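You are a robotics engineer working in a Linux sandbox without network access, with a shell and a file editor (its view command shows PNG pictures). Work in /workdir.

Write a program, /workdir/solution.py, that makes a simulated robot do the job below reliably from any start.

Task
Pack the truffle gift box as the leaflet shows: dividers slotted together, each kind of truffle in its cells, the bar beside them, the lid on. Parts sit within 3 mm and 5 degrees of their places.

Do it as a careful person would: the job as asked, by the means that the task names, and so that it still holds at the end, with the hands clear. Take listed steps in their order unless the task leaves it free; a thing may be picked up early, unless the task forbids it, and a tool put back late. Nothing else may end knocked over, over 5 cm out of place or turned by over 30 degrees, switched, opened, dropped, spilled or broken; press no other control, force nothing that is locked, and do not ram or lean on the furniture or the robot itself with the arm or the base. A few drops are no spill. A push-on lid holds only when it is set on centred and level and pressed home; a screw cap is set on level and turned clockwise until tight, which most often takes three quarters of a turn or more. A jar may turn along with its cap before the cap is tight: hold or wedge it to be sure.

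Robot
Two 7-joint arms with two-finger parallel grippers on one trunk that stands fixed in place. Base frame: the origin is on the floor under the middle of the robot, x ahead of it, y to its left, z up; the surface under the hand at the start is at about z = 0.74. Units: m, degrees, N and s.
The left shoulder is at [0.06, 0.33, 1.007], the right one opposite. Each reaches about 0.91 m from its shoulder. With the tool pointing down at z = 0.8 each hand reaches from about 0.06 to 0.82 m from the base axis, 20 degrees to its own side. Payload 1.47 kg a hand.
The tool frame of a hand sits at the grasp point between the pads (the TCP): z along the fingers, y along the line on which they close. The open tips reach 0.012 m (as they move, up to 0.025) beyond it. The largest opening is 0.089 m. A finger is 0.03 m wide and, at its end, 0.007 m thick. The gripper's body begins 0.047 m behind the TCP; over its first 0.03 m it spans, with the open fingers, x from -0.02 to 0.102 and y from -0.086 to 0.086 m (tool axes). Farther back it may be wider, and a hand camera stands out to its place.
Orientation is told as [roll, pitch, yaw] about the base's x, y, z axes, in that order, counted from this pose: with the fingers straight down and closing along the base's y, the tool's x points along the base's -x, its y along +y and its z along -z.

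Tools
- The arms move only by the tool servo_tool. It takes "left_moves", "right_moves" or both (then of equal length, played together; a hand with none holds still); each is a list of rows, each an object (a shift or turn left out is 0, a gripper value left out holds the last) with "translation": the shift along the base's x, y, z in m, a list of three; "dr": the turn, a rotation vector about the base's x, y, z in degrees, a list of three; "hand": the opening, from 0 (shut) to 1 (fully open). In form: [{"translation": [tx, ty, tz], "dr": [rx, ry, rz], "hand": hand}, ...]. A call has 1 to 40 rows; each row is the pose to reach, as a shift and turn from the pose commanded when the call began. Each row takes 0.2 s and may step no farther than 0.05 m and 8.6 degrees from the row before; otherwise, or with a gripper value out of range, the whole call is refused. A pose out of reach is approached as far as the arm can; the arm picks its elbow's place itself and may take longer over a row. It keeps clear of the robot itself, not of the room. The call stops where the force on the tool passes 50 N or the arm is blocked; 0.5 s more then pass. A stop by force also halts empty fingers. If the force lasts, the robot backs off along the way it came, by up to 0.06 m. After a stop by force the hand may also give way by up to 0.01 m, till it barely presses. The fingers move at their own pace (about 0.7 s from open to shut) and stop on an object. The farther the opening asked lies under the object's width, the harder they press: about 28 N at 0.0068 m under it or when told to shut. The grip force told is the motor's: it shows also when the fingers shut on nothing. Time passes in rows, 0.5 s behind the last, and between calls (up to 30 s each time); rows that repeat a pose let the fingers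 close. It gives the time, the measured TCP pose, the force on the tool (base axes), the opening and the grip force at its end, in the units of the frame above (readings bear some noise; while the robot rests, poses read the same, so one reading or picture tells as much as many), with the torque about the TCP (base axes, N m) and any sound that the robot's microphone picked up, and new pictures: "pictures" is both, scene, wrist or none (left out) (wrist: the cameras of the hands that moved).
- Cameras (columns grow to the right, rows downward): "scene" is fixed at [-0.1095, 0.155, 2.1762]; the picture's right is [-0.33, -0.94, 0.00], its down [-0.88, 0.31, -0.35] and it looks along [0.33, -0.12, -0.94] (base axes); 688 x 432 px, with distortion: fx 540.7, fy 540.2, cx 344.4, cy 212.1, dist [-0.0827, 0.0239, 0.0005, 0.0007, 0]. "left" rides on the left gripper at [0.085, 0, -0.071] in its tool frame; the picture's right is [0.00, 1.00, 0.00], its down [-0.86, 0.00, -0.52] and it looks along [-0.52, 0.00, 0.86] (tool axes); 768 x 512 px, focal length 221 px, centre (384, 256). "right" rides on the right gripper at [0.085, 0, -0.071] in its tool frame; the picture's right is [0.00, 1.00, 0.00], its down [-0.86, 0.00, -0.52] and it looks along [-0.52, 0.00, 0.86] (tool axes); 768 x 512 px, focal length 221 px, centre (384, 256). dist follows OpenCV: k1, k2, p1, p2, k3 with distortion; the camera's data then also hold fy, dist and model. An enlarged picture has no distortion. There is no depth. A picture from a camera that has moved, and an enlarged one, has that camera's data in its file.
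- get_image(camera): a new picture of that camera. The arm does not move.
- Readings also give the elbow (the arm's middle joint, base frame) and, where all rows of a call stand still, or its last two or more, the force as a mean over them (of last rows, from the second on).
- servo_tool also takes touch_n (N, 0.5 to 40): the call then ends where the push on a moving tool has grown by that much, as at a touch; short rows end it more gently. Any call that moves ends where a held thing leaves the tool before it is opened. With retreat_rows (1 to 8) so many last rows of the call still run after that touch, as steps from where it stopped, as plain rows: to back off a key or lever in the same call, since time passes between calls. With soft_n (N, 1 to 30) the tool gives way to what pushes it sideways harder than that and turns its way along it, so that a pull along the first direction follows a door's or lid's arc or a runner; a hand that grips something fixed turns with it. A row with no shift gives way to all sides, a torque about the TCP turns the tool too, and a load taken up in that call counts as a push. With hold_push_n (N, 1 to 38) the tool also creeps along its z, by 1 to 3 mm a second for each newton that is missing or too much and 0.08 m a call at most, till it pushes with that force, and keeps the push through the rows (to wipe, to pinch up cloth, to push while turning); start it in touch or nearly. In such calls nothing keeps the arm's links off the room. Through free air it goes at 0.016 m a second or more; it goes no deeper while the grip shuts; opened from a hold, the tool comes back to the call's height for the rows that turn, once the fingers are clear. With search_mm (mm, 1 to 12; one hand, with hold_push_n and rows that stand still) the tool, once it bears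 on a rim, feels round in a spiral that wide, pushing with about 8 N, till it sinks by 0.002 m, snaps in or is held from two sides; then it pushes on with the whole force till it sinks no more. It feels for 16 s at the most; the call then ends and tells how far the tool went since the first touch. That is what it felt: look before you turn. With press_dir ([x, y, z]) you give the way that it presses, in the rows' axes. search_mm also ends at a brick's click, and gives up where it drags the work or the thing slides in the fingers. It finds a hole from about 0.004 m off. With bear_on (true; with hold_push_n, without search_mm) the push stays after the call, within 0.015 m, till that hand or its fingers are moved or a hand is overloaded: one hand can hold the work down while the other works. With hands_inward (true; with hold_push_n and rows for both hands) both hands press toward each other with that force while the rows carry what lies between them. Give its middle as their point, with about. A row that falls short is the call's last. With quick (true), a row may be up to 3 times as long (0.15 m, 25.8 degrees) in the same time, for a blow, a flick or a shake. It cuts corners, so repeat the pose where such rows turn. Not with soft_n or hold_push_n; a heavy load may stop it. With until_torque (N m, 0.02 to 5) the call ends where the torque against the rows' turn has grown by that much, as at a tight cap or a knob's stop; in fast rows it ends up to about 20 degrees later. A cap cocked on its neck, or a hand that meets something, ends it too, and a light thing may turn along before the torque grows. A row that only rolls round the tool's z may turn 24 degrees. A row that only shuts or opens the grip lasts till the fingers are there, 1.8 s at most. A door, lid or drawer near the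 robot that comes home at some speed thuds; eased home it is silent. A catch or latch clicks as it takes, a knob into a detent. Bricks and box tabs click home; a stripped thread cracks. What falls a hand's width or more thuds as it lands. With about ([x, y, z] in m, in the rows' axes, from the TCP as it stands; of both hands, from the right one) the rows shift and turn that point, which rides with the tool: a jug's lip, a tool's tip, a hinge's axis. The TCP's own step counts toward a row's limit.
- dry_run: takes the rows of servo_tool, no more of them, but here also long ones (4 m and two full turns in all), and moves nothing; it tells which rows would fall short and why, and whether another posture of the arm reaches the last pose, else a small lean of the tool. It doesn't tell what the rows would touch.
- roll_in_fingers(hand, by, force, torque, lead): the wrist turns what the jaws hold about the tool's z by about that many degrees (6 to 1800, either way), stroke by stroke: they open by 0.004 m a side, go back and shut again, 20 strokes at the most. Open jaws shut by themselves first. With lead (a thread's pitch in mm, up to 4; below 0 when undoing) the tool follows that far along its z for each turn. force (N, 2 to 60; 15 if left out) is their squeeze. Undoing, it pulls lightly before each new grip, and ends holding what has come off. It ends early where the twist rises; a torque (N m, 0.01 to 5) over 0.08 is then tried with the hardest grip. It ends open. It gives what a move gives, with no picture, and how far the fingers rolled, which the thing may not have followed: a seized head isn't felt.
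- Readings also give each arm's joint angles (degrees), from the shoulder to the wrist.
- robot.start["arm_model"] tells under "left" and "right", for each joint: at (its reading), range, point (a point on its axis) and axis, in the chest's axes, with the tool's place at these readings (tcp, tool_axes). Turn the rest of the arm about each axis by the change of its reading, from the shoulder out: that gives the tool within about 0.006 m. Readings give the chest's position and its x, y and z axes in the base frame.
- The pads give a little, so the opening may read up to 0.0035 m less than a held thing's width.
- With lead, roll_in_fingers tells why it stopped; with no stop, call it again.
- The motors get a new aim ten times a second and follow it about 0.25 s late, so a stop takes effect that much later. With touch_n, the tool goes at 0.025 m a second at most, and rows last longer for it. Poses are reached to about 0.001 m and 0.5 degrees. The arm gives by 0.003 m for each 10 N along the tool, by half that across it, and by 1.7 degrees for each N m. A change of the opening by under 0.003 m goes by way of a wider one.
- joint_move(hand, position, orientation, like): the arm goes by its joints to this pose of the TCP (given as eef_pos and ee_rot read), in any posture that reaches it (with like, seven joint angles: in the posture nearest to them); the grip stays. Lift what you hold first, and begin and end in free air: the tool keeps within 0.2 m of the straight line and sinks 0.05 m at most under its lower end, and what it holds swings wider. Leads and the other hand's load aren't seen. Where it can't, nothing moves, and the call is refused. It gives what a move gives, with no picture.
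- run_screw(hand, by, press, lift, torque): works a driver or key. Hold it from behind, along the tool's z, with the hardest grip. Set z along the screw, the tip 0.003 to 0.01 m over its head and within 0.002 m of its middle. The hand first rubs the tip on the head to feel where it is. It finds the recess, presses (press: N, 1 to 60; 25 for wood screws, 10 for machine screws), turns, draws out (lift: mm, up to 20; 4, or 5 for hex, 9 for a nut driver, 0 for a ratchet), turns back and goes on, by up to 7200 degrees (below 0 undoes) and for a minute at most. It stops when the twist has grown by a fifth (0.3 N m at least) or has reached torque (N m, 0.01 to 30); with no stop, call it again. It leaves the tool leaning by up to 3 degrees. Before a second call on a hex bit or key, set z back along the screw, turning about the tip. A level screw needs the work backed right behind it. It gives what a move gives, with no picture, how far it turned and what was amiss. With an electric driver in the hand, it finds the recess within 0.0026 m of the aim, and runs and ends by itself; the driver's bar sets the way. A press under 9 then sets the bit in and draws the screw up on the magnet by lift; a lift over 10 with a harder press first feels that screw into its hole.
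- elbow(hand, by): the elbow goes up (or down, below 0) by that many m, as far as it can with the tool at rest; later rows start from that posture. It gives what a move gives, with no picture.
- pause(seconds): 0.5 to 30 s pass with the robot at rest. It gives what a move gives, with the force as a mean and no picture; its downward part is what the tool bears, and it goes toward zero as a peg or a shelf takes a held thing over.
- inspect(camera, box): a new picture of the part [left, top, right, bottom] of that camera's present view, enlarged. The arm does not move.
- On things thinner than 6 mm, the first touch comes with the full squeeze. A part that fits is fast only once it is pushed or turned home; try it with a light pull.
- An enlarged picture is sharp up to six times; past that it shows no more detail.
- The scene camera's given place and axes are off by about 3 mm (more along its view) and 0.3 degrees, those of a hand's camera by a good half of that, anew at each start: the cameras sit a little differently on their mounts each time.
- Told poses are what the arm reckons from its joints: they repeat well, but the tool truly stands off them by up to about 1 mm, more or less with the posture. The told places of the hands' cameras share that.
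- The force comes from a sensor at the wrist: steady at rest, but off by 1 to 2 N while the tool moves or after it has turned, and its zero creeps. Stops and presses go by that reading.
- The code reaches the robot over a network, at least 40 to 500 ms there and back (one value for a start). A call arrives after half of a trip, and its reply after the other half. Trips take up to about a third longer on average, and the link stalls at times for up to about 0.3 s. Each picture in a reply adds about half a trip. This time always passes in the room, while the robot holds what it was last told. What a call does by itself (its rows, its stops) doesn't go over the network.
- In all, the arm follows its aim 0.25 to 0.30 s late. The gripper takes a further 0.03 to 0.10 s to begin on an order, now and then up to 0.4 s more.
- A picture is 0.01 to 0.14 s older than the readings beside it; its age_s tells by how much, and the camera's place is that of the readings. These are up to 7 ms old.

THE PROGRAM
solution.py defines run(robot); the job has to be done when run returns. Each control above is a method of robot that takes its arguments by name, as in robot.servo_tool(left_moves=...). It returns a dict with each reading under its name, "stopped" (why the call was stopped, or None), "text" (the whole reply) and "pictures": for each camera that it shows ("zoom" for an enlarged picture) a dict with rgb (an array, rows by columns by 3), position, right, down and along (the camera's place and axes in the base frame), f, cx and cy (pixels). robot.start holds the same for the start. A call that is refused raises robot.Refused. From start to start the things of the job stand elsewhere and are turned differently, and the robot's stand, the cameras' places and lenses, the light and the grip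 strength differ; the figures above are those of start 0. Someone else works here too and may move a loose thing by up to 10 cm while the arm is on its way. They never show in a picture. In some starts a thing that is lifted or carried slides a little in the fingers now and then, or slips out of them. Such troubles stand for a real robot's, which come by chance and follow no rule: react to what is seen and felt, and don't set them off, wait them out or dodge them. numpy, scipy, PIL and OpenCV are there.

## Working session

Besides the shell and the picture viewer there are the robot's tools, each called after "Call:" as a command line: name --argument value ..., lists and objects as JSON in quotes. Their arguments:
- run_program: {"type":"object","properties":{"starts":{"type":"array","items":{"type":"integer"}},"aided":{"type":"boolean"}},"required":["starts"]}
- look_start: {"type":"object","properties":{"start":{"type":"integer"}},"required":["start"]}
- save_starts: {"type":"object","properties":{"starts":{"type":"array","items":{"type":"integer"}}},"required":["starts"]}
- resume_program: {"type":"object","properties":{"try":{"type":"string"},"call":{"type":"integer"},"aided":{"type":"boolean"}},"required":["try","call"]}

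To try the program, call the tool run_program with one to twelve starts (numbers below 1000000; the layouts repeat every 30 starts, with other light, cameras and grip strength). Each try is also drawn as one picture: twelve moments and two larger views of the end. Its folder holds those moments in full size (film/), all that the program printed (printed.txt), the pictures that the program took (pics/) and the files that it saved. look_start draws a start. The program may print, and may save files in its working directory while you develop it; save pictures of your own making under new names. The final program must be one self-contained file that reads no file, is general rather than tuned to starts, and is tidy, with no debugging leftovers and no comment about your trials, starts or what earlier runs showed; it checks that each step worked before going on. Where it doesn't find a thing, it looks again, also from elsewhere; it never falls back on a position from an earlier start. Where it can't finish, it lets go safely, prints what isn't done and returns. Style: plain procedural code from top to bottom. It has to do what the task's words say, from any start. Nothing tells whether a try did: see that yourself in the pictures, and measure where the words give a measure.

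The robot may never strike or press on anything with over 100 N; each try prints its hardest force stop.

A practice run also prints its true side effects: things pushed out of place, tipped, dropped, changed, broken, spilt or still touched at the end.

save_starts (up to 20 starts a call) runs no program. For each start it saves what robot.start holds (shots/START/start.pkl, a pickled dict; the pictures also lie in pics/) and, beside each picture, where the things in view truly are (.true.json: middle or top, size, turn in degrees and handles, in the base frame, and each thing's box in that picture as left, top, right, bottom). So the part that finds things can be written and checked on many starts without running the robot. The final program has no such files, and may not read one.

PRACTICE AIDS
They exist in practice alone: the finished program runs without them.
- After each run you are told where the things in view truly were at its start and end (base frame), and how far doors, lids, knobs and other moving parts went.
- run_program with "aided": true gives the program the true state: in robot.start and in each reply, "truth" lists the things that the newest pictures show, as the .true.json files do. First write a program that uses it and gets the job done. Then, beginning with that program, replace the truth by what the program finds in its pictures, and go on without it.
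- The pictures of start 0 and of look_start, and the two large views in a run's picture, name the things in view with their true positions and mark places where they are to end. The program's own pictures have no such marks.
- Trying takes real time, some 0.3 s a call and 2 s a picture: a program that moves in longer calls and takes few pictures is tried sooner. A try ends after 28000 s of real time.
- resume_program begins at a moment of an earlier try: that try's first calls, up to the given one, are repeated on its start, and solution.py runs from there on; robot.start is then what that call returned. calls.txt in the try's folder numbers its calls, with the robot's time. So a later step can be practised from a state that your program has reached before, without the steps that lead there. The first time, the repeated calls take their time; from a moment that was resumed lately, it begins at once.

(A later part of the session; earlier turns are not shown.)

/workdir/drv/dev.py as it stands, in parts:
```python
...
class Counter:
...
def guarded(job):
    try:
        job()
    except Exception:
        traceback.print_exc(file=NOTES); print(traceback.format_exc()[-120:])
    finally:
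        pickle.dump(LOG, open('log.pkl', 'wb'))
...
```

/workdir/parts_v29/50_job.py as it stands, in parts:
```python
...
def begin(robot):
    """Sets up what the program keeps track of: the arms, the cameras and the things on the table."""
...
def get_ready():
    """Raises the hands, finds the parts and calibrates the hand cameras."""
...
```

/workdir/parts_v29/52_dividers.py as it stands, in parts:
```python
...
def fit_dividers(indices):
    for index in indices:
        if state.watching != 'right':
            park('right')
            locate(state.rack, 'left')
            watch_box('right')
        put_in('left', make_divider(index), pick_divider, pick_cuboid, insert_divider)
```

View /workdir/runs/044_start105/film.png

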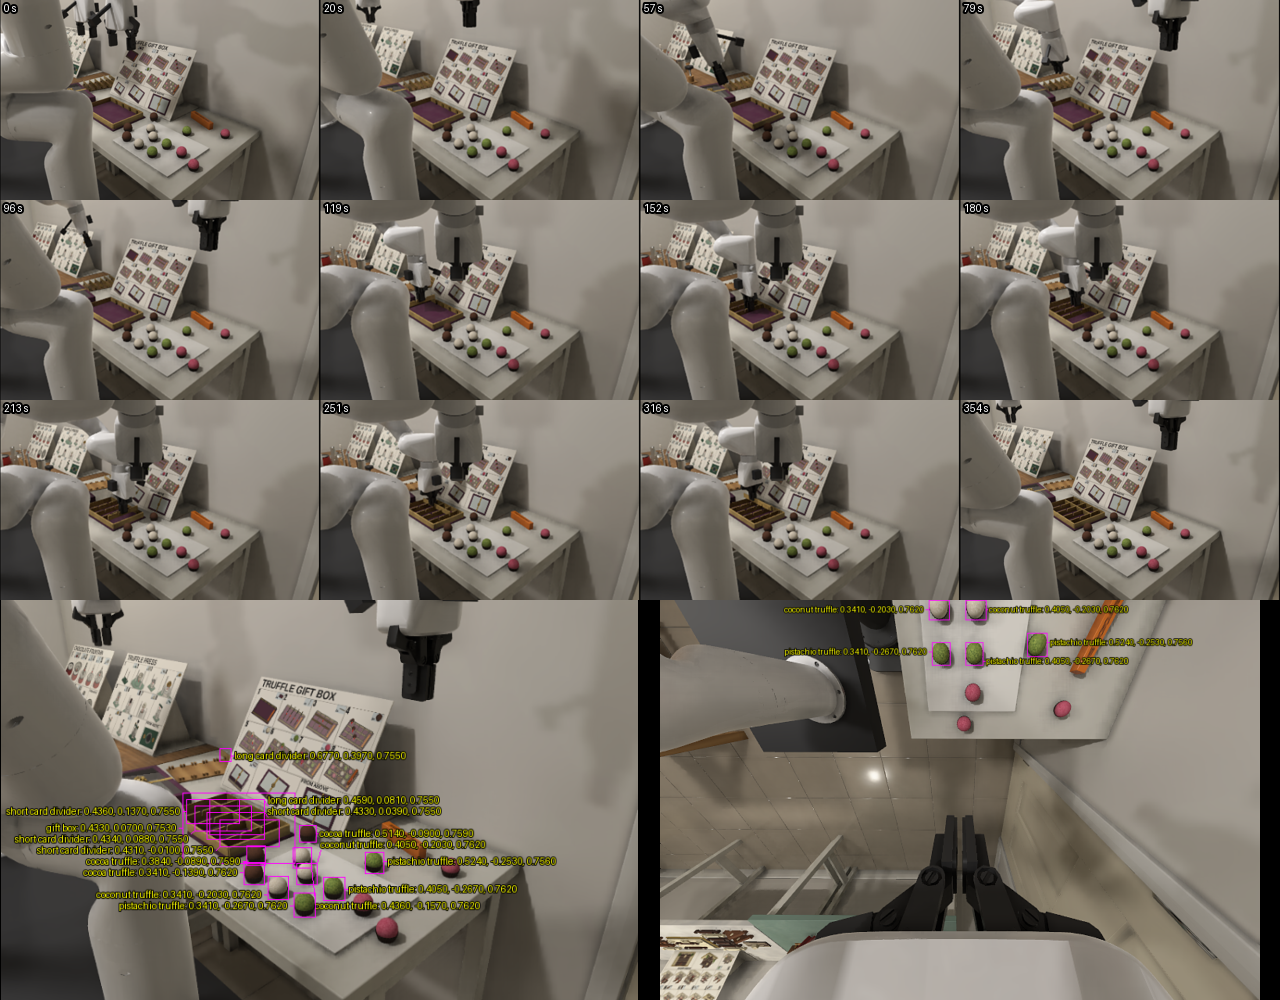

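```bash
cd /workdir && for r in 044_start105 044_start117; do echo $r; cat runs/$r/printed.txt | head; ls runs/$r/pics | grep png | tr '\n' ' '; echo; sed -n '105,270p' runs/$r/calls.txt | awk '{printf "%s:%s:%s ", $1,$2,substr($4,1,4)}'; echo; done
```

```text
044_start105
Stopped: a divider does not go in. Not done: the long dividers, the truffles, the bar, the lid
000_left.png 000_right.png 000_scene.png 008_zoom.png 012_zoom.png 018_zoom.png 021_zoom.png 024_zoom.png 028_zoom.png 032_zoom.png 035_zoom.png 039_zoom.png 042_zoom.png 049_zoom.png 052_zoom.png 056_zoom.png 059_zoom.png 062_zoom.png 066_zoom.png 070_zoom.png 078_zoom.png 082_zoom.png 085_zoom.png 094_zoom.png 095_zoom.png 102_zoom.png 103_zoom.png 107_zoom.png 115_zoom.png 116_zoom.png 123_zoom.png 124_zoom.png 127_zoom.png 136_zoom.png 137_zoom.png 144_zoom.png 145_zoom.png 148_zoom.png 156_zoom.png 157_zoom.png 164_zoom.png 165_zoom.png 168_zoom.png 169_zoom.png 176_zoom.png 177_zoom.png 180_zoom.png 181_zoom.png 188_zoom.png 189_zoom.png 192_zoom.png 200_zoom.png 201_zoom.png 209_zoom.png 210_zoom.png 213_zoom.png 214_zoom.png 222_zoom.png 223_zoom.png 226_zoom.png 227_zoom.png 234_zoom.png 235_zoom.png 239_zoom.png 240_zoom.png 247_zoom.png 248_zoom.png 251_zoom.png 252_zoom.png 260_zoom.png 261_zoom.png 264_zoom.png 265_zoom.png 273_zoom.png 274_zoom.png 277_zoom.png 278_zoom.png 285_zoom.png 286_zoom.png 289_zoom.png 290_zoom.png 
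105:155.6:dry_ 106:159.5:serv 107:159.6:insp 108:160.9:serv 109:162.8:serv 110:164.0:serv 111:165.8:serv 112:165.9:dry_ 113:170.3:serv 114:170.4:insp 115:170.5:insp 116:173.8:serv 117:176.0:serv 118:177.6:serv 119:178.7:serv 120:180.1:serv 121:180.1:insp 122:180.2:insp 123:181.9:dry_ 124:186.5:serv 125:186.5:insp 126:188.0:serv 127:190.0:serv 128:191.2:serv 129:192.9:serv 130:193.2:dry_ 131:198.1:serv 132:198.2:insp 133:198.3:insp 134:201.7:serv 135:202.9:serv 136:204.3:serv 137:204.4:dry_ 138:205.3:serv 139:205.4:insp 140:205.5:insp 141:207.1:dry_ 142:208.1:serv 143:208.1:insp 144:208.2:insp 145:211.6:serv 146:212.8:serv 147:214.2:serv 148:214.2:dry_ 149:215.2:serv 150:215.3:insp 151:215.4:insp 152:217.0:dry_ 153:217.9:serv 154:218.0:insp 155:218.1:insp 156:221.5:serv 157:224.0:serv 158:225.3:serv 159:226.6:serv 160:228.0:serv 161:228.1:insp 162:228.1:insp 163:230.0:dry_ 164:234.7:serv 165:234.8:insp 166:236.2:serv 167:238.2:serv 168:239.3:serv 169:241.1:serv 170:241.3:dry_ 171:245.5:serv 172:245.5:insp 173:245.6:insp 174:249.3:serv 175:251.0:serv 176:252.1:serv 177:253.8:serv 178:253.9:dry_ 179:254.9:serv 180:254.9:insp 181:255.0:insp 182:256.7:dry_ 183:257.7:serv 184:257.7:insp 185:257.8:insp 186:261.4:serv 187:263.1:serv 188:264.2:serv 189:265.9:serv 190:266.0:dry_ 191:267.0:serv 192:267.0:insp 193:267.1:insp 194:268.8:dry_ 195:269.8:serv 196:269.8:insp 197:269.9:insp 198:273.5:serv 199:274.8:serv 200:276.7:serv 201:278.7:serv 202:278.8:dry_ 203:279.7:serv 204:279.8:insp 205:279.9:insp 206:281.6:dry_ 207:282.6:serv 208:282.6:insp 209:282.7:insp 210:286.4:serv 211:288.1:serv 212:289.1:serv 213:290.9:serv 214:291.0:dry_ 215:291.9:serv 216:292.0:insp 217:292.1:insp 218:293.8:dry_ 219:294.8:serv 220:294.8:insp 221:294.9:insp 222:298.6:serv 223:300.3:serv 224:301.4:serv 225:303.1:serv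 226:303.2:dry_ 227:304.1:serv 228:304.2:insp 229:304.4:insp 230:306.1:dry_ 231:307.1:serv 232:307.1:insp 233:307.2:insp 234:310.8:serv 235:312.6:serv 236:314.0:serv 237:316.0:serv 238:316.1:dry_ 239:317.0:serv 240:317.1:insp 241:317.2:insp 242:318.9:dry_ 243:319.9:serv 244:319.9:insp 245:320.0:insp 246:323.6:serv 247:325.3:serv 248:326.4:serv 249:328.1:serv 250:328.2:dry_ 251:329.3:serv 252:329.4:insp 253:329.5:insp 254:331.2:dry_ 255:332.1:serv 256:332.2:insp 257:332.3:insp 258:336.0:serv 259:337.1:serv 260:338.6:serv 261:340.9:serv 262:342.1:serv 263:343.4:serv 264:343.6:dry_ 265:347.1:serv 266:347.2:dry_ 267:354.2:serv 
044_start117
Stopped: there is no way to the box with the divider. Not done: the long dividers, the truffles, the bar, the lid
000_left.png 000_right.png 000_scene.png 008_zoom.png 012_zoom.png 018_zoom.png 022_zoom.png 025_zoom.png 029_zoom.png 033_zoom.png 036_zoom.png 040_zoom.png 043_zoom.png 050_zoom.png 053_zoom.png 057_zoom.png 060_zoom.png 064_zoom.png 068_zoom.png 071_zoom.png 079_zoom.png 083_zoom.png 086_zoom.png 095_zoom.png 096_zoom.png 103_zoom.png 104_zoom.png 108_zoom.png 116_zoom.png 117_zoom.png 124_zoom.png 125_zoom.png 128_zoom.png 137_zoom.png 138_zoom.png 144_zoom.png 145_zoom.png 149_zoom.png 150_zoom.png 156_zoom.png 157_zoom.png 161_zoom.png 162_zoom.png 168_zoom.png 169_zoom.png 173_zoom.png 174_zoom.png 180_zoom.png 181_zoom.png 185_zoom.png 186_zoom.png 192_zoom.png 193_zoom.png 196_zoom.png 197_zoom.png 204_zoom.png 205_zoom.png 208_zoom.png 209_zoom.png 216_zoom.png 217_zoom.png 220_zoom.png 228_zoom.png 229_zoom.png 236_zoom.png 237_zoom.png 240_zoom.png 241_zoom.png 247_zoom.png 248_zoom.png 252_zoom.png 253_zoom.png 259_zoom.png 260_zoom.png 264_zoom.png 271_zoom.png 272_zoom.png 279_zoom.png 280_zoom.png 284_zoom.png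 291_zoom.png 294_zoom.png 
105:174.7:dry_ 106:179.0:serv 107:179.2:insp 108:180.9:serv 109:182.8:serv 110:184.1:serv 111:186.2:serv 112:186.6:dry_ 113:191.7:serv 114:191.9:insp 115:192.1:insp 116:195.8:serv 117:197.0:serv 118:198.6:serv 119:198.7:dry_ 120:199.8:serv 121:200.0:insp 122:200.3:insp 123:201.9:dry_ 124:203.0:serv 125:203.2:insp 126:203.5:insp 127:207.0:serv 128:208.3:serv 129:209.8:serv 130:210.0:dry_ 131:211.1:serv 132:211.3:insp 133:211.6:insp 134:213.2:dry_ 135:214.4:serv 136:214.5:insp 137:214.8:insp 138:218.5:serv 139:219.8:serv 140:221.3:serv 141:221.5:dry_ 142:222.6:serv 143:222.8:insp 144:223.0:insp 145:224.7:dry_ 146:225.8:serv 147:226.0:insp 148:226.2:insp 149:229.9:serv 150:231.1:serv 151:232.7:serv 152:232.8:dry_ 153:233.9:serv 154:234.1:insp 155:234.4:insp 156:236.0:dry_ 157:237.2:serv 158:237.3:insp 159:237.6:insp 160:241.2:serv 161:242.4:serv 162:244.0:serv 163:244.2:dry_ 164:245.3:serv 165:245.4:insp 166:245.7:insp 167:247.4:dry_ 168:248.5:serv 169:248.7:insp 170:248.9:insp 171:252.6:serv 172:253.8:serv 173:255.3:serv 174:255.5:dry_ 175:256.8:serv 176:257.0:insp 177:257.2:insp 178:258.9:dry_ 179:260.0:serv 180:260.1:insp 181:260.4:insp 182:264.1:serv 183:266.6:serv 184:267.9:serv 185:269.2:serv 186:270.7:serv 187:270.9:insp 188:271.1:insp 189:273.1:dry_ 190:278.4:serv 191:278.5:insp 192:280.2:serv 193:282.1:serv 194:283.4:serv 195:285.6:serv 196:286.0:dry_ 197:291.3:serv 198:291.5:insp 199:291.8:insp 200:295.4:serv 201:296.7:serv 202:298.2:serv 203:298.4:dry_ 204:299.5:serv 205:299.7:insp 206:299.9:insp 207:301.7:dry_ 208:302.8:serv 209:303.0:insp 210:303.2:insp 211:306.9:serv 212:308.2:serv 213:309.7:serv 214:309.9:dry_ 215:311.1:serv 216:311.2:insp 217:311.5:insp 218:313.3:dry_ 219:314.4:serv 220:314.6:insp 221:314.8:insp 222:318.5:serv 223:321.0:serv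 224:322.4:serv 225:323.7:serv 226:325.2:serv 227:325.4:insp 228:325.7:insp 229:337.3:dry_ 230:342.1:serv 231:342.2:insp 232:343.9:serv 233:346.0:serv 234:347.3:serv 235:349.4:serv 236:350.0:dry_ 237:354.4:serv 238:354.5:insp 239:354.8:insp 240:358.5:serv 241:360.9:serv 242:362.4:serv 243:363.7:serv 244:365.2:serv 245:365.4:insp 246:365.6:insp 247:394.2:dry_ 248:398.9:serv 249:399.1:insp 250:400.7:serv 251:402.6:serv 252:403.9:serv 253:406.1:serv 254:406.8:dry_ 255:409.6:serv 256:409.7:insp 257:410.6:dry_ 258:412.3:serv 259:412.4:insp 260:415.1:serv 261:416.4:serv 262:417.9:serv 263:418.2:dry_ 264:426.1:serv 265:427.9:serv 266:428.1:dry_ 267:435.6:serv 
```

```bash
cd /workdir && cat > drv/e17.py <<'E'
def job(robot):
    begin(Counter(robot))
    get_ready(); fit_dividers(range(4)); fit_dividers(range(4, 6))
    print('dividers in')
def run(robot): guarded(lambda: job(robot))
E
./build.sh dev e17; cat parts/30_vision.py parts/32_edges.py
```

```text
2115 solution.py


# ---------------------------------------------------------------- pictures

def make_view(hand, picture, hands):
    told = pose(np.column_stack([picture['right'], picture['down'], picture['along']]), picture['position'])
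    return SimpleNamespace(hand=hand, rgb=np.asarray(picture['rgb'], np.float32), f=picture['f'], hands=hands,
                           centre=np.array([picture['cx'], picture['cy']]) - 0.5,
                           camera=told @ state.mount[hand], shares=None)


def project(view, points):
    seen = apply(inv(view.camera), points)
    return seen[..., :2] / np.maximum(seen[..., 2:], 1e-3) * view.f + view.centre


def rays(view, pixels):
    flat = (pixels - view.centre) / view.f
    return np.concatenate([flat, np.ones_like(flat[..., :1])], -1) @ view.camera[:3, :3].T


def sample(image, pixels):
    """The image's values at these pixels, zero outside it."""
    flat = np.clip(pixels, -9, 9999).astype(np.float32).reshape(-1, 2)
    padded = np.resize(flat, (len(flat) // 1000 + 1, 1000, 2))
    values = cv2.remap(image, padded, None, cv2.INTER_LINEAR).reshape(-1, *image.shape[2:])
    return values[:len(flat)].reshape(*pixels.shape[:-1], *image.shape[2:])


def cast(things, origin, directions):
    """For each ray, the depth and the colour of the first cuboid that it meets."""
    depth = np.full(len(directions), np.inf)
    colour = np.full(len(directions), NEUTRAL)
    for item in things:
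        start = apply(inv(item.frame), origin)
        along = (directions @ item.frame[:3, :3]).T
        rate = 1 / np.where(abs(along) < 1e-9, 1e-9, along)
        for b in item.blocks:
            low, high = (b[0:6:2] - start)[:, None] * rate, (b[1:6:2] - start)[:, None] * rate
            near, far = np.minimum(low, high).max(0), np.maximum(low, high).min(0)
            first = (near > 0.01) & (near < far) & (near < depth)
            depth[first], colour[first] = near[first], b[6]
    return depth, colour


def covered(view, things, colours=range(PURPLE, HIDDEN + 1), within=np.inf):
    """A mask, a little too large, of the pixels in which these things should show one of these colours."""
    rows, columns = view.rgb.shape[:2]
    pixels = np.dstack(np.meshgrid(np.arange(2, columns, 4), np.arange(2, rows, 4))).astype(float)
    depth, colour = cast(things, view.camera[:3, 3], rays(view, pixels.reshape(-1, 2)))
    mask = (np.isin(colour, colours) & (depth < within)).reshape(pixels.shape[:2]).astype(np.float32)
    return cv2.resize(cv2.dilate(mask, np.ones((3, 3))), (columns, rows))


def open_pixels(view, covers=()):
    return 1 - covered(view, view.hands + list(covers))


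def tints(rgb):
    level = np.log(np.maximum(rgb, 0) + 8)
    return np.stack([level[..., 0] - level[..., 1], level[..., 2] - level[..., 1], level.mean(-1)], -1)


def white_of(views):
    """The tint of the bright, unclipped pixels: table, leaflet and wall."""
    rgb = np.vstack([view.rgb[::4, ::4].reshape(-1, 3) for view in views])
    every = tints(rgb)
    unclipped = every[rgb.max(1) < 250]
    bright = unclipped[unclipped[:, 2] > np.percentile(unclipped[:, 2], 60)]
    return np.float32([*np.median(bright[:, :2], 0), np.percentile(every[:, 2], 80)])


def shares(view):
    """For each colour, a picture of how likely each pixel is to show it; wood counts as gold."""
    if view.shares is None:
        found = tints(cv2.GaussianBlur(view.rgb, (0, 0), 0.8)) - state.white[view.hand]
        unshaded = found + SHADE * np.clip(found[..., 2:], -0.8, 0)
        misfits = (((unshaded if i in (NEUTRAL, COCONUT) else found) - c[:3]) / c[3:]
                   for i, c in enumerate(COLOURS[:WOOD]))
        likely = np.array([np.exp(-0.5 * (misfit ** 2).sum(-1)) for misfit in misfits])
        view.shares = likely / (likely.sum(0) + 0.003)
    return view.shares


# ---------------------------------------------------------------- rough search on a plan of the table

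PLAN_STEP = 0.003
PLAN = np.dstack(np.meshgrid(np.arange(0.15, 1.0, PLAN_STEP), np.arange(-0.65, 0.85, PLAN_STEP), indexing='ij'))


def marks(weight, height, blocks):
    """Areas of a thing that show one colour (or do not, with a weight below zero) at a height in mm."""
    return SimpleNamespace(weight=weight, height=height / 1000, blocks=blocks, colour=blocks[0][6])


def leaflet_marks(weight, up, across, half_width, colour):
    lean = np.radians(LEAFLET_LEAN)
    behind = up * np.sin(lean)
    return marks(weight, up * np.cos(lean),
                 [block((behind - 7, behind + 7), (y - half_width, y + half_width), 0, colour) for y in across])


LEAFLET_MARKS = ([leaflet_marks(-1, up, (-153, -51, 51, 153), 28, NEUTRAL) for up in (129, 216)]
                 + [leaflet_marks(1, up, (-205, -102, 0, 102, 205), 5, NEUTRAL) for up in (129, 216)]
                 + [leaflet_marks(1, 46, (-175, -79), 3, PURPLE), leaflet_marks(0.5, 216, (153,), 25, PURPLE),
                    leaflet_marks(1, 46, (-192, -50, 90), 8, NEUTRAL)])
BOX_MARKS = [marks(-1, 10, [block(110, 68, 0, NEUTRAL)]), marks(1, 10, [block((94, 111), 58, 0, ORANGE)]),
             marks(1, 22, ring((113, 71), (117, 75), 0, GOLD)),
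             marks(1, 10, ring((128, 86), (140, 98), 0, NEUTRAL))]
LID_MARKS = [marks(2, 36, ring((107, 67), (120, 78), 0, PURPLE)), marks(-1, 30, [block(90, 50, 0, PURPLE)]),
             marks(1, 39, [block(5, 75, 0, GOLD)]), marks(-1, 20, ring((132, 90), (145, 103), 0, PURPLE))]
BAR_MARKS = [marks(1, 22, [block(58, 8, 0, ORANGE)]), marks(-1, 15, ring((65, 16), (80, 30), 0, ORANGE))]


def rack_marks(indices):
    ends = [[b[0], b[1], b[2] - 0.002, b[3] + 0.002, 0, 0, GOLD] for b in racked(indices)]
    outside = [[s * 0.064, s * b[1], *b[2:]] for b in ends for s in (-1, 1)]
    return [marks(1, 10, [block(58, 92, 0, GOLD)]), marks(1, 15, outside or [block(58, 92, 0, GOLD)]),
            marks(-1, 10, [block(60, (100 * s, 115 * s), 0, GOLD) for s in (-1, 1)]
                  + [block((80 * s, 100 * s), (-90, 20), 0, GOLD) for s in (-1, 1)])]


def plan_of(views, masks, images, height):
    """The mean of the views' images over the plan's grid at one height; zero where none sees it."""
    points = np.dstack([PLAN, np.full(PLAN.shape[:2], TABLE + height)])
    total, count = 0, 1e-3
    for view, mask, image in zip(views, masks, images):
        both = sample(np.dstack([image * mask, mask]), project(view, points))
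        total, count = total + both[..., 0], count + both[..., 1]
    return total / count


def search(views, pattern, yaws, covers=()):
    """The level pose on the table where the marks agree best with the views, and a score up to 1."""
    masks = [open_pixels(view, covers) for view in views]
    plans = [plan_of(views, masks, [2 * shares(view)[m.colour] - 1 for view in views], m.height) for m in pattern]
    reach = int(max(np.hypot(*np.abs(b[:4]).reshape(2, 2).max(1)) for m in pattern for b in m.blocks) / PLAN_STEP) + 1
    offsets = np.dstack(np.mgrid[-reach:reach + 1, -reach:reach + 1]) * PLAN_STEP
    best = (-np.inf, None)
    for yaw in yaws:
        x, y = np.moveaxis(offsets @ turn('z', yaw)[:2, :2], -1, 0)
        total = 0
        for m, plan in zip(pattern, plans):
            kernel = sum((x >= min(b[:2])) & (x <= max(b[:2])) & (y >= b[2]) & (y <= b[3]) for b in m.blocks)
            total = total + m.weight * cv2.filter2D(plan, -1, kernel / kernel.sum(), borderType=cv2.BORDER_CONSTANT)
        score = total.max() / sum(abs(m.weight) for m in pattern)
        if score > best[0]:
            best = (score, shift(*PLAN[np.unravel_index(total.argmax(), total.shape)], TABLE) @ turn('z', yaw))
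    return best


# ---------------------------------------------------------------- exact poses from edges

# How far a pose may be off: three shifts in mm and three turns in degrees.
SPREAD = np.array([0.001] * 3 + [np.radians(1)] * 3)
ON_TABLE = SPREAD * [10, 10, 1, 0.25, 0.25, 5]
WOBBLE = SPREAD * [0.4, 0.4, 0.4, 0.05, 0.05, 0.05]
ROUGH_MOUNT = SPREAD * [2.5, 2.5, 2.5, 0.3, 0.3, 0.3]


def edge_points(blocks):
    """Points along the edges of the cuboids, and the way each edge runs."""
    points, ways = [], []
    for b, axis in itertools.product(blocks, range(3)):
        ranges = [b[0:2], b[2:4], b[4:6]]
        low, high = ranges[axis]
        if b[6] != HIDDEN and high - low > 0.0025:
            count = max(3, int((high - low) / 0.003))
            ranges[axis] = low + (high - low) * (np.arange(count) + 1) / (count + 1)
            points += itertools.product(*ranges)
            ways += [np.eye(3)[axis]] * 4 * count
    return np.array(points), np.array(ways)


def visible_edges(view, item, others, reach):
    """The edge points that should show between two colours, with a step across and along each in pixels."""
    points, ways = edge_points(item.blocks)
    pixels = project(view, apply(item.frame, points))
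    along = unit(project(view, apply(item.frame, points + 1e-4 * ways)) - pixels)
    depth = apply(inv(view.camera) @ item.frame, points)[:, 2]
    inside = (depth > 0.03) & (pixels > 8).all(1) & (pixels < np.subtract(view.rgb.shape[1::-1], 8)).all(1)
    points, pixels, along, depth = points[inside], pixels[inside], along[inside], depth[inside]
    across = along @ [[0, 1], [-1, 0]] * np.maximum(1, reach / 8 * view.f / depth)[:, None]
    probes = pixels[:, None] + np.array([-2.7, -0.1, 0.1, 2.7])[:, None] * across[:, None]
    hit, colour = cast([item] + others + view.hands, view.camera[:3, 3], rays(view, probes.reshape(-1, 2)))
    hit, colour = hit.reshape(-1, 4), colour.reshape(-1, 4)
    contrast = COLOURS[colour[:, 2] % HIDDEN, :2] - COLOURS[colour[:, 1] % HIDDEN, :2]
    shows = ((abs(hit[:, 1:3].min(1) - depth) < 0.002) & (colour != HIDDEN).all(1) & (norm(contrast, axis=1) > 0.15)
             & (colour[:, 0] == colour[:, 1]) & (colour[:, 2] == colour[:, 3]))
    return points[shows], pixels[shows], across[shows], along[shows], depth[shows], contrast[shows]


def find_edges(view, item, others, reach):
    """Edge points of the thing, the planes through the camera in which they are seen, and how many were due."""
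    points, pixels, across, along, depth, contrast = visible_edges(view, item, others, reach)
    if not len(points):
        return points, points, 0
    steps = np.arange(-22, 23) / 2
    line = pixels[:, None] + steps[:, None] * across[:, None]
    profile = np.mean([sample(view.rgb, line + k * along[:, None]) for k in range(-2, 3)], 0)
    window = [profile[:, 6 + k:len(steps) - 6 + k] for k in range(-6, 7)]
    before, after = np.mean(window[:3], 0), np.mean(window[-3:], 0)
    found = (tints(after) - tints(before))[..., :2]
    mismatch = norm(found - contrast[:, None], axis=2) / norm(contrast, axis=1)[:, None]
    change = unit(after - before)
    strength = ((window[8] - window[4]) * change).sum(2) * np.clip(1.5 * (0.85 - mismatch), 0, 1)
    metres = steps[6:-6] * (norm(across, axis=1) * depth / view.f)[:, None]
    best = np.arange(len(points)), (strength * np.exp(-0.5 * (metres / reach) ** 2)).argmax(1)
    rise = np.array([((w - before) * change).sum(2)[best] for w in window[2:11]])
    fine = 2 - 0.5 * (rise[1:] + rise[:-1]).sum(0) / 2 / (norm(after - before, axis=2)[best] + 1e-6)
    good = (strength[best] > 3) & (abs(fine) < 1)
    seen = pixels + (steps[6:-6][best[1]] + fine)[:, None] * across
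    planes = unit(np.cross(rays(view, seen), rays(view, seen + along))) @ view.camera[:3, :3]
    return points[good], planes[good], len(points)


def fit(views, item, spread=ON_TABLE, reach=0.008, mount_spread=0 * SPREAD):
    """Moves the thing, and a little the cameras, until its edges lie on those in the pictures.

    The first camera stays as told, so the pose is exact for the arm as it stood then.
    Returns the share of the edges that agree.
    """
    if spread is ON_TABLE:
        item.frame = shift(*item.frame[:2, 3], TABLE) @ turn('z', heading(item.frame[:3, 0]))
    others = [other for other in state.things if other is not item]
    spreads = np.concatenate([spread, mount_spread, 0 * WOBBLE] + [WOBBLE] * (len(views) - 1)) + 1e-8
    if mount_spread.any():
        spreads[12:18] = WOBBLE
    total = np.zeros(len(spreads))
    while True:
        edges = [find_edges(view, item, others, reach) for view in views]
        for _ in range(5):
            normal, pull, agreeing = np.diag(spreads ** -2.0), total / spreads ** 2, 0
            for i, (view, (points, planes, _)) in enumerate(zip(views, edges)):
                relative = inv(view.camera) @ item.frame
                seen, facing = apply(relative, points), planes @ relative[:3, :3]
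                error = (seen * planes).sum(1)
                slope = np.zeros((len(points), len(spreads)))
                slope[:, :6] = np.hstack([facing, np.cross(points, facing)])
                slope[:, 6:12] = slope[:, 12 + 6 * i:18 + 6 * i] = -np.hstack([planes, np.cross(seen, planes)])
                noise = np.hypot(0.0002, 0.7 * seen[:, 2] / view.f)
                trust = 1 / (1 + (error / np.maximum(reach / 3, 0.6 * noise)) ** 2)
                weight = trust / noise ** 2 / (1 + len(points) / 60)
                normal, pull = normal + slope.T @ (weight[:, None] * slope), pull + slope.T @ (weight * error)
                agreeing += (abs(error) < 0.0003 + noise).sum()
            step = -np.linalg.solve(normal, pull)
            total += step
            item.frame = item.frame @ twist(step[:6])
            for i, view in enumerate(views):
                view.camera = view.camera @ twist(step[6:12] + step[12 + 6 * i:18 + 6 * i])
        reach /= 2
        if reach < 0.0004:
            state.mount[views[0].hand] = state.mount[views[0].hand] @ twist(total[6:12])
            return agreeing / max(20, sum(due for _, _, due in edges))
```

Call:
run_program --starts '[105,117]' --aided true

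```text
start 105: the program ran to its end; ended at 268 s after 179 calls; force stops 0; side effects: none; picture: runs/045_start105/film.png
truly, at the start (base frame, m): gift box middle [0.424, 0.073, 0.753], turned -90.0 degrees; short card divider middle [0.512, 0.435, 0.755], turned -102.0 degrees; short card divider middle [0.544, 0.428, 0.755], turned -102.0 degrees; short card divider middle [0.576, 0.421, 0.755], turned -102.0 degrees; short card divider middle [0.608, 0.414, 0.755], turned -102.0 degrees; long card divider middle [0.64, 0.406, 0.755], turned -102.0 degrees; long card divider middle [0.673, 0.399, 0.755], turned -102.0 degrees; cocoa truffle middle [0.341, -0.139, 0.762], turned -90.0 degrees; cocoa truffle middle [0.384, -0.089, 0.759], turned 87.0 degrees; cocoa truffle middle [0.514, -0.09, 0.759], turned 71.0 degrees; coconut truffle middle [0.341, -0.203, 0.762], turned -90.0 degrees; coconut truffle middle [0.405, -0.203, 0.762], turned -90.0 degrees; coconut truffle middle [0.436, -0.157, 0.762], turned 0.0 degrees; pistachio truffle middle [0.341, -0.267, 0.762], turned -90.0 degrees; pistachio truffle middle [0.405, -0.267, 0.762], turned -90.0 degrees; pistachio truffle middle [0.524, -0.253, 0.756], turned 30.0 degrees
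truly, at the end (base frame, m): gift box middle [0.427, 0.073, 0.753], turned -91.0 degrees; short card divider middle [0.43, 0.14, 0.755], turned 179.0 degrees; short card divider middle [0.429, 0.091, 0.755], turned 179.0 degrees; short card divider middle [0.427, 0.042, 0.755], turned 179.0 degrees; short card divider middle [0.426, -0.007, 0.755], turned 179.0 degrees; long card divider middle [0.453, 0.085, 0.755], turned -91.0 degrees; long card divider middle [0.404, 0.086, 0.755], turned -92.0 degrees; cocoa truffle middle [0.341, -0.139, 0.762], turned -90.0 degrees; cocoa truffle middle [0.384, -0.089, 0.759], turned 87.0 degrees; cocoa truffle middle [0.514, -0.09, 0.759], turned 71.0 degrees; coconut truffle middle [0.341, -0.203, 0.762], turned -90.0 degrees; coconut truffle middle [0.405, -0.203, 0.762], turned -90.0 degrees; coconut truffle middle [0.436, -0.157, 0.762], turned 0.0 degrees; pistachio truffle middle [0.341, -0.267, 0.762], turned -90.0 degrees; pistachio truffle middle [0.405, -0.267, 0.762], turned -90.0 degrees; pistachio truffle middle [0.524, -0.253, 0.756], turned 30.0 degrees
dividers in

start 117: the program ran to its end; ended at 343 s after 198 calls; force stops 0; side effects: none; picture: runs/045_start117/film.png
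truly, at the start (base frame, m): gift box middle [0.487, 0.124, 0.753], turned -83.0 degrees; short card divider middle [0.637, 0.51, 0.755], turned -105.0 degrees; short card divider middle [0.669, 0.501, 0.755], turned -105.0 degrees; short card divider middle [0.701, 0.493, 0.755], turned -105.0 degrees; short card divider middle [0.733, 0.485, 0.755], turned -105.0 degrees; long card divider middle [0.764, 0.476, 0.755], turned -105.0 degrees; long card divider middle [0.796, 0.467, 0.755], turned -105.0 degrees; cocoa truffle middle [0.443, -0.082, 0.762], turned -138.0 degrees; cocoa truffle middle [0.519, -0.091, 0.762], turned -90.0 degrees; cocoa truffle middle [0.591, -0.055, 0.762], turned 129.0 degrees; coconut truffle middle [0.456, -0.156, 0.762], turned -90.0 degrees; coconut truffle middle [0.52, -0.155, 0.762], turned -90.0 degrees; coconut truffle middle [0.581, -0.115, 0.762], turned -85.0 degrees; pistachio truffle middle [0.383, -0.226, 0.756], turned 95.0 degrees; pistachio truffle middle [0.532, -0.227, 0.762], turned 26.0 degrees; pistachio truffle middle [0.584, -0.219, 0.762], turned -90.0 degrees
truly, at the end (base frame, m): gift box middle [0.492, 0.119, 0.753], turned -83.0 degrees; short card divider middle [0.485, 0.185, 0.755], turned -173.0 degrees; short card divider middle [0.491, 0.136, 0.755], turned -173.0 degrees; short card divider middle [0.497, 0.087, 0.755], turned -173.0 degrees; short card divider middle [0.503, 0.039, 0.755], turned -173.0 degrees; long card divider middle [0.516, 0.134, 0.755], turned -83.0 degrees; long card divider middle [0.468, 0.127, 0.755], turned -83.0 degrees; cocoa truffle middle [0.443, -0.082, 0.762], turned -138.0 degrees; cocoa truffle middle [0.519, -0.091, 0.762], turned -90.0 degrees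; cocoa truffle middle [0.591, -0.055, 0.762], turned 129.0 degrees; coconut truffle middle [0.456, -0.156, 0.762], turned -90.0 degrees; coconut truffle middle [0.52, -0.155, 0.762], turned -90.0 degrees; coconut truffle middle [0.581, -0.115, 0.762], turned -85.0 degrees; pistachio truffle middle [0.383, -0.226, 0.756], turned 95.0 degrees; pistachio truffle middle [0.532, -0.227, 0.762], turned 26.0 degrees; pistachio truffle middle [0.584, -0.219, 0.762], turned -90.0 degrees
dividers in
```

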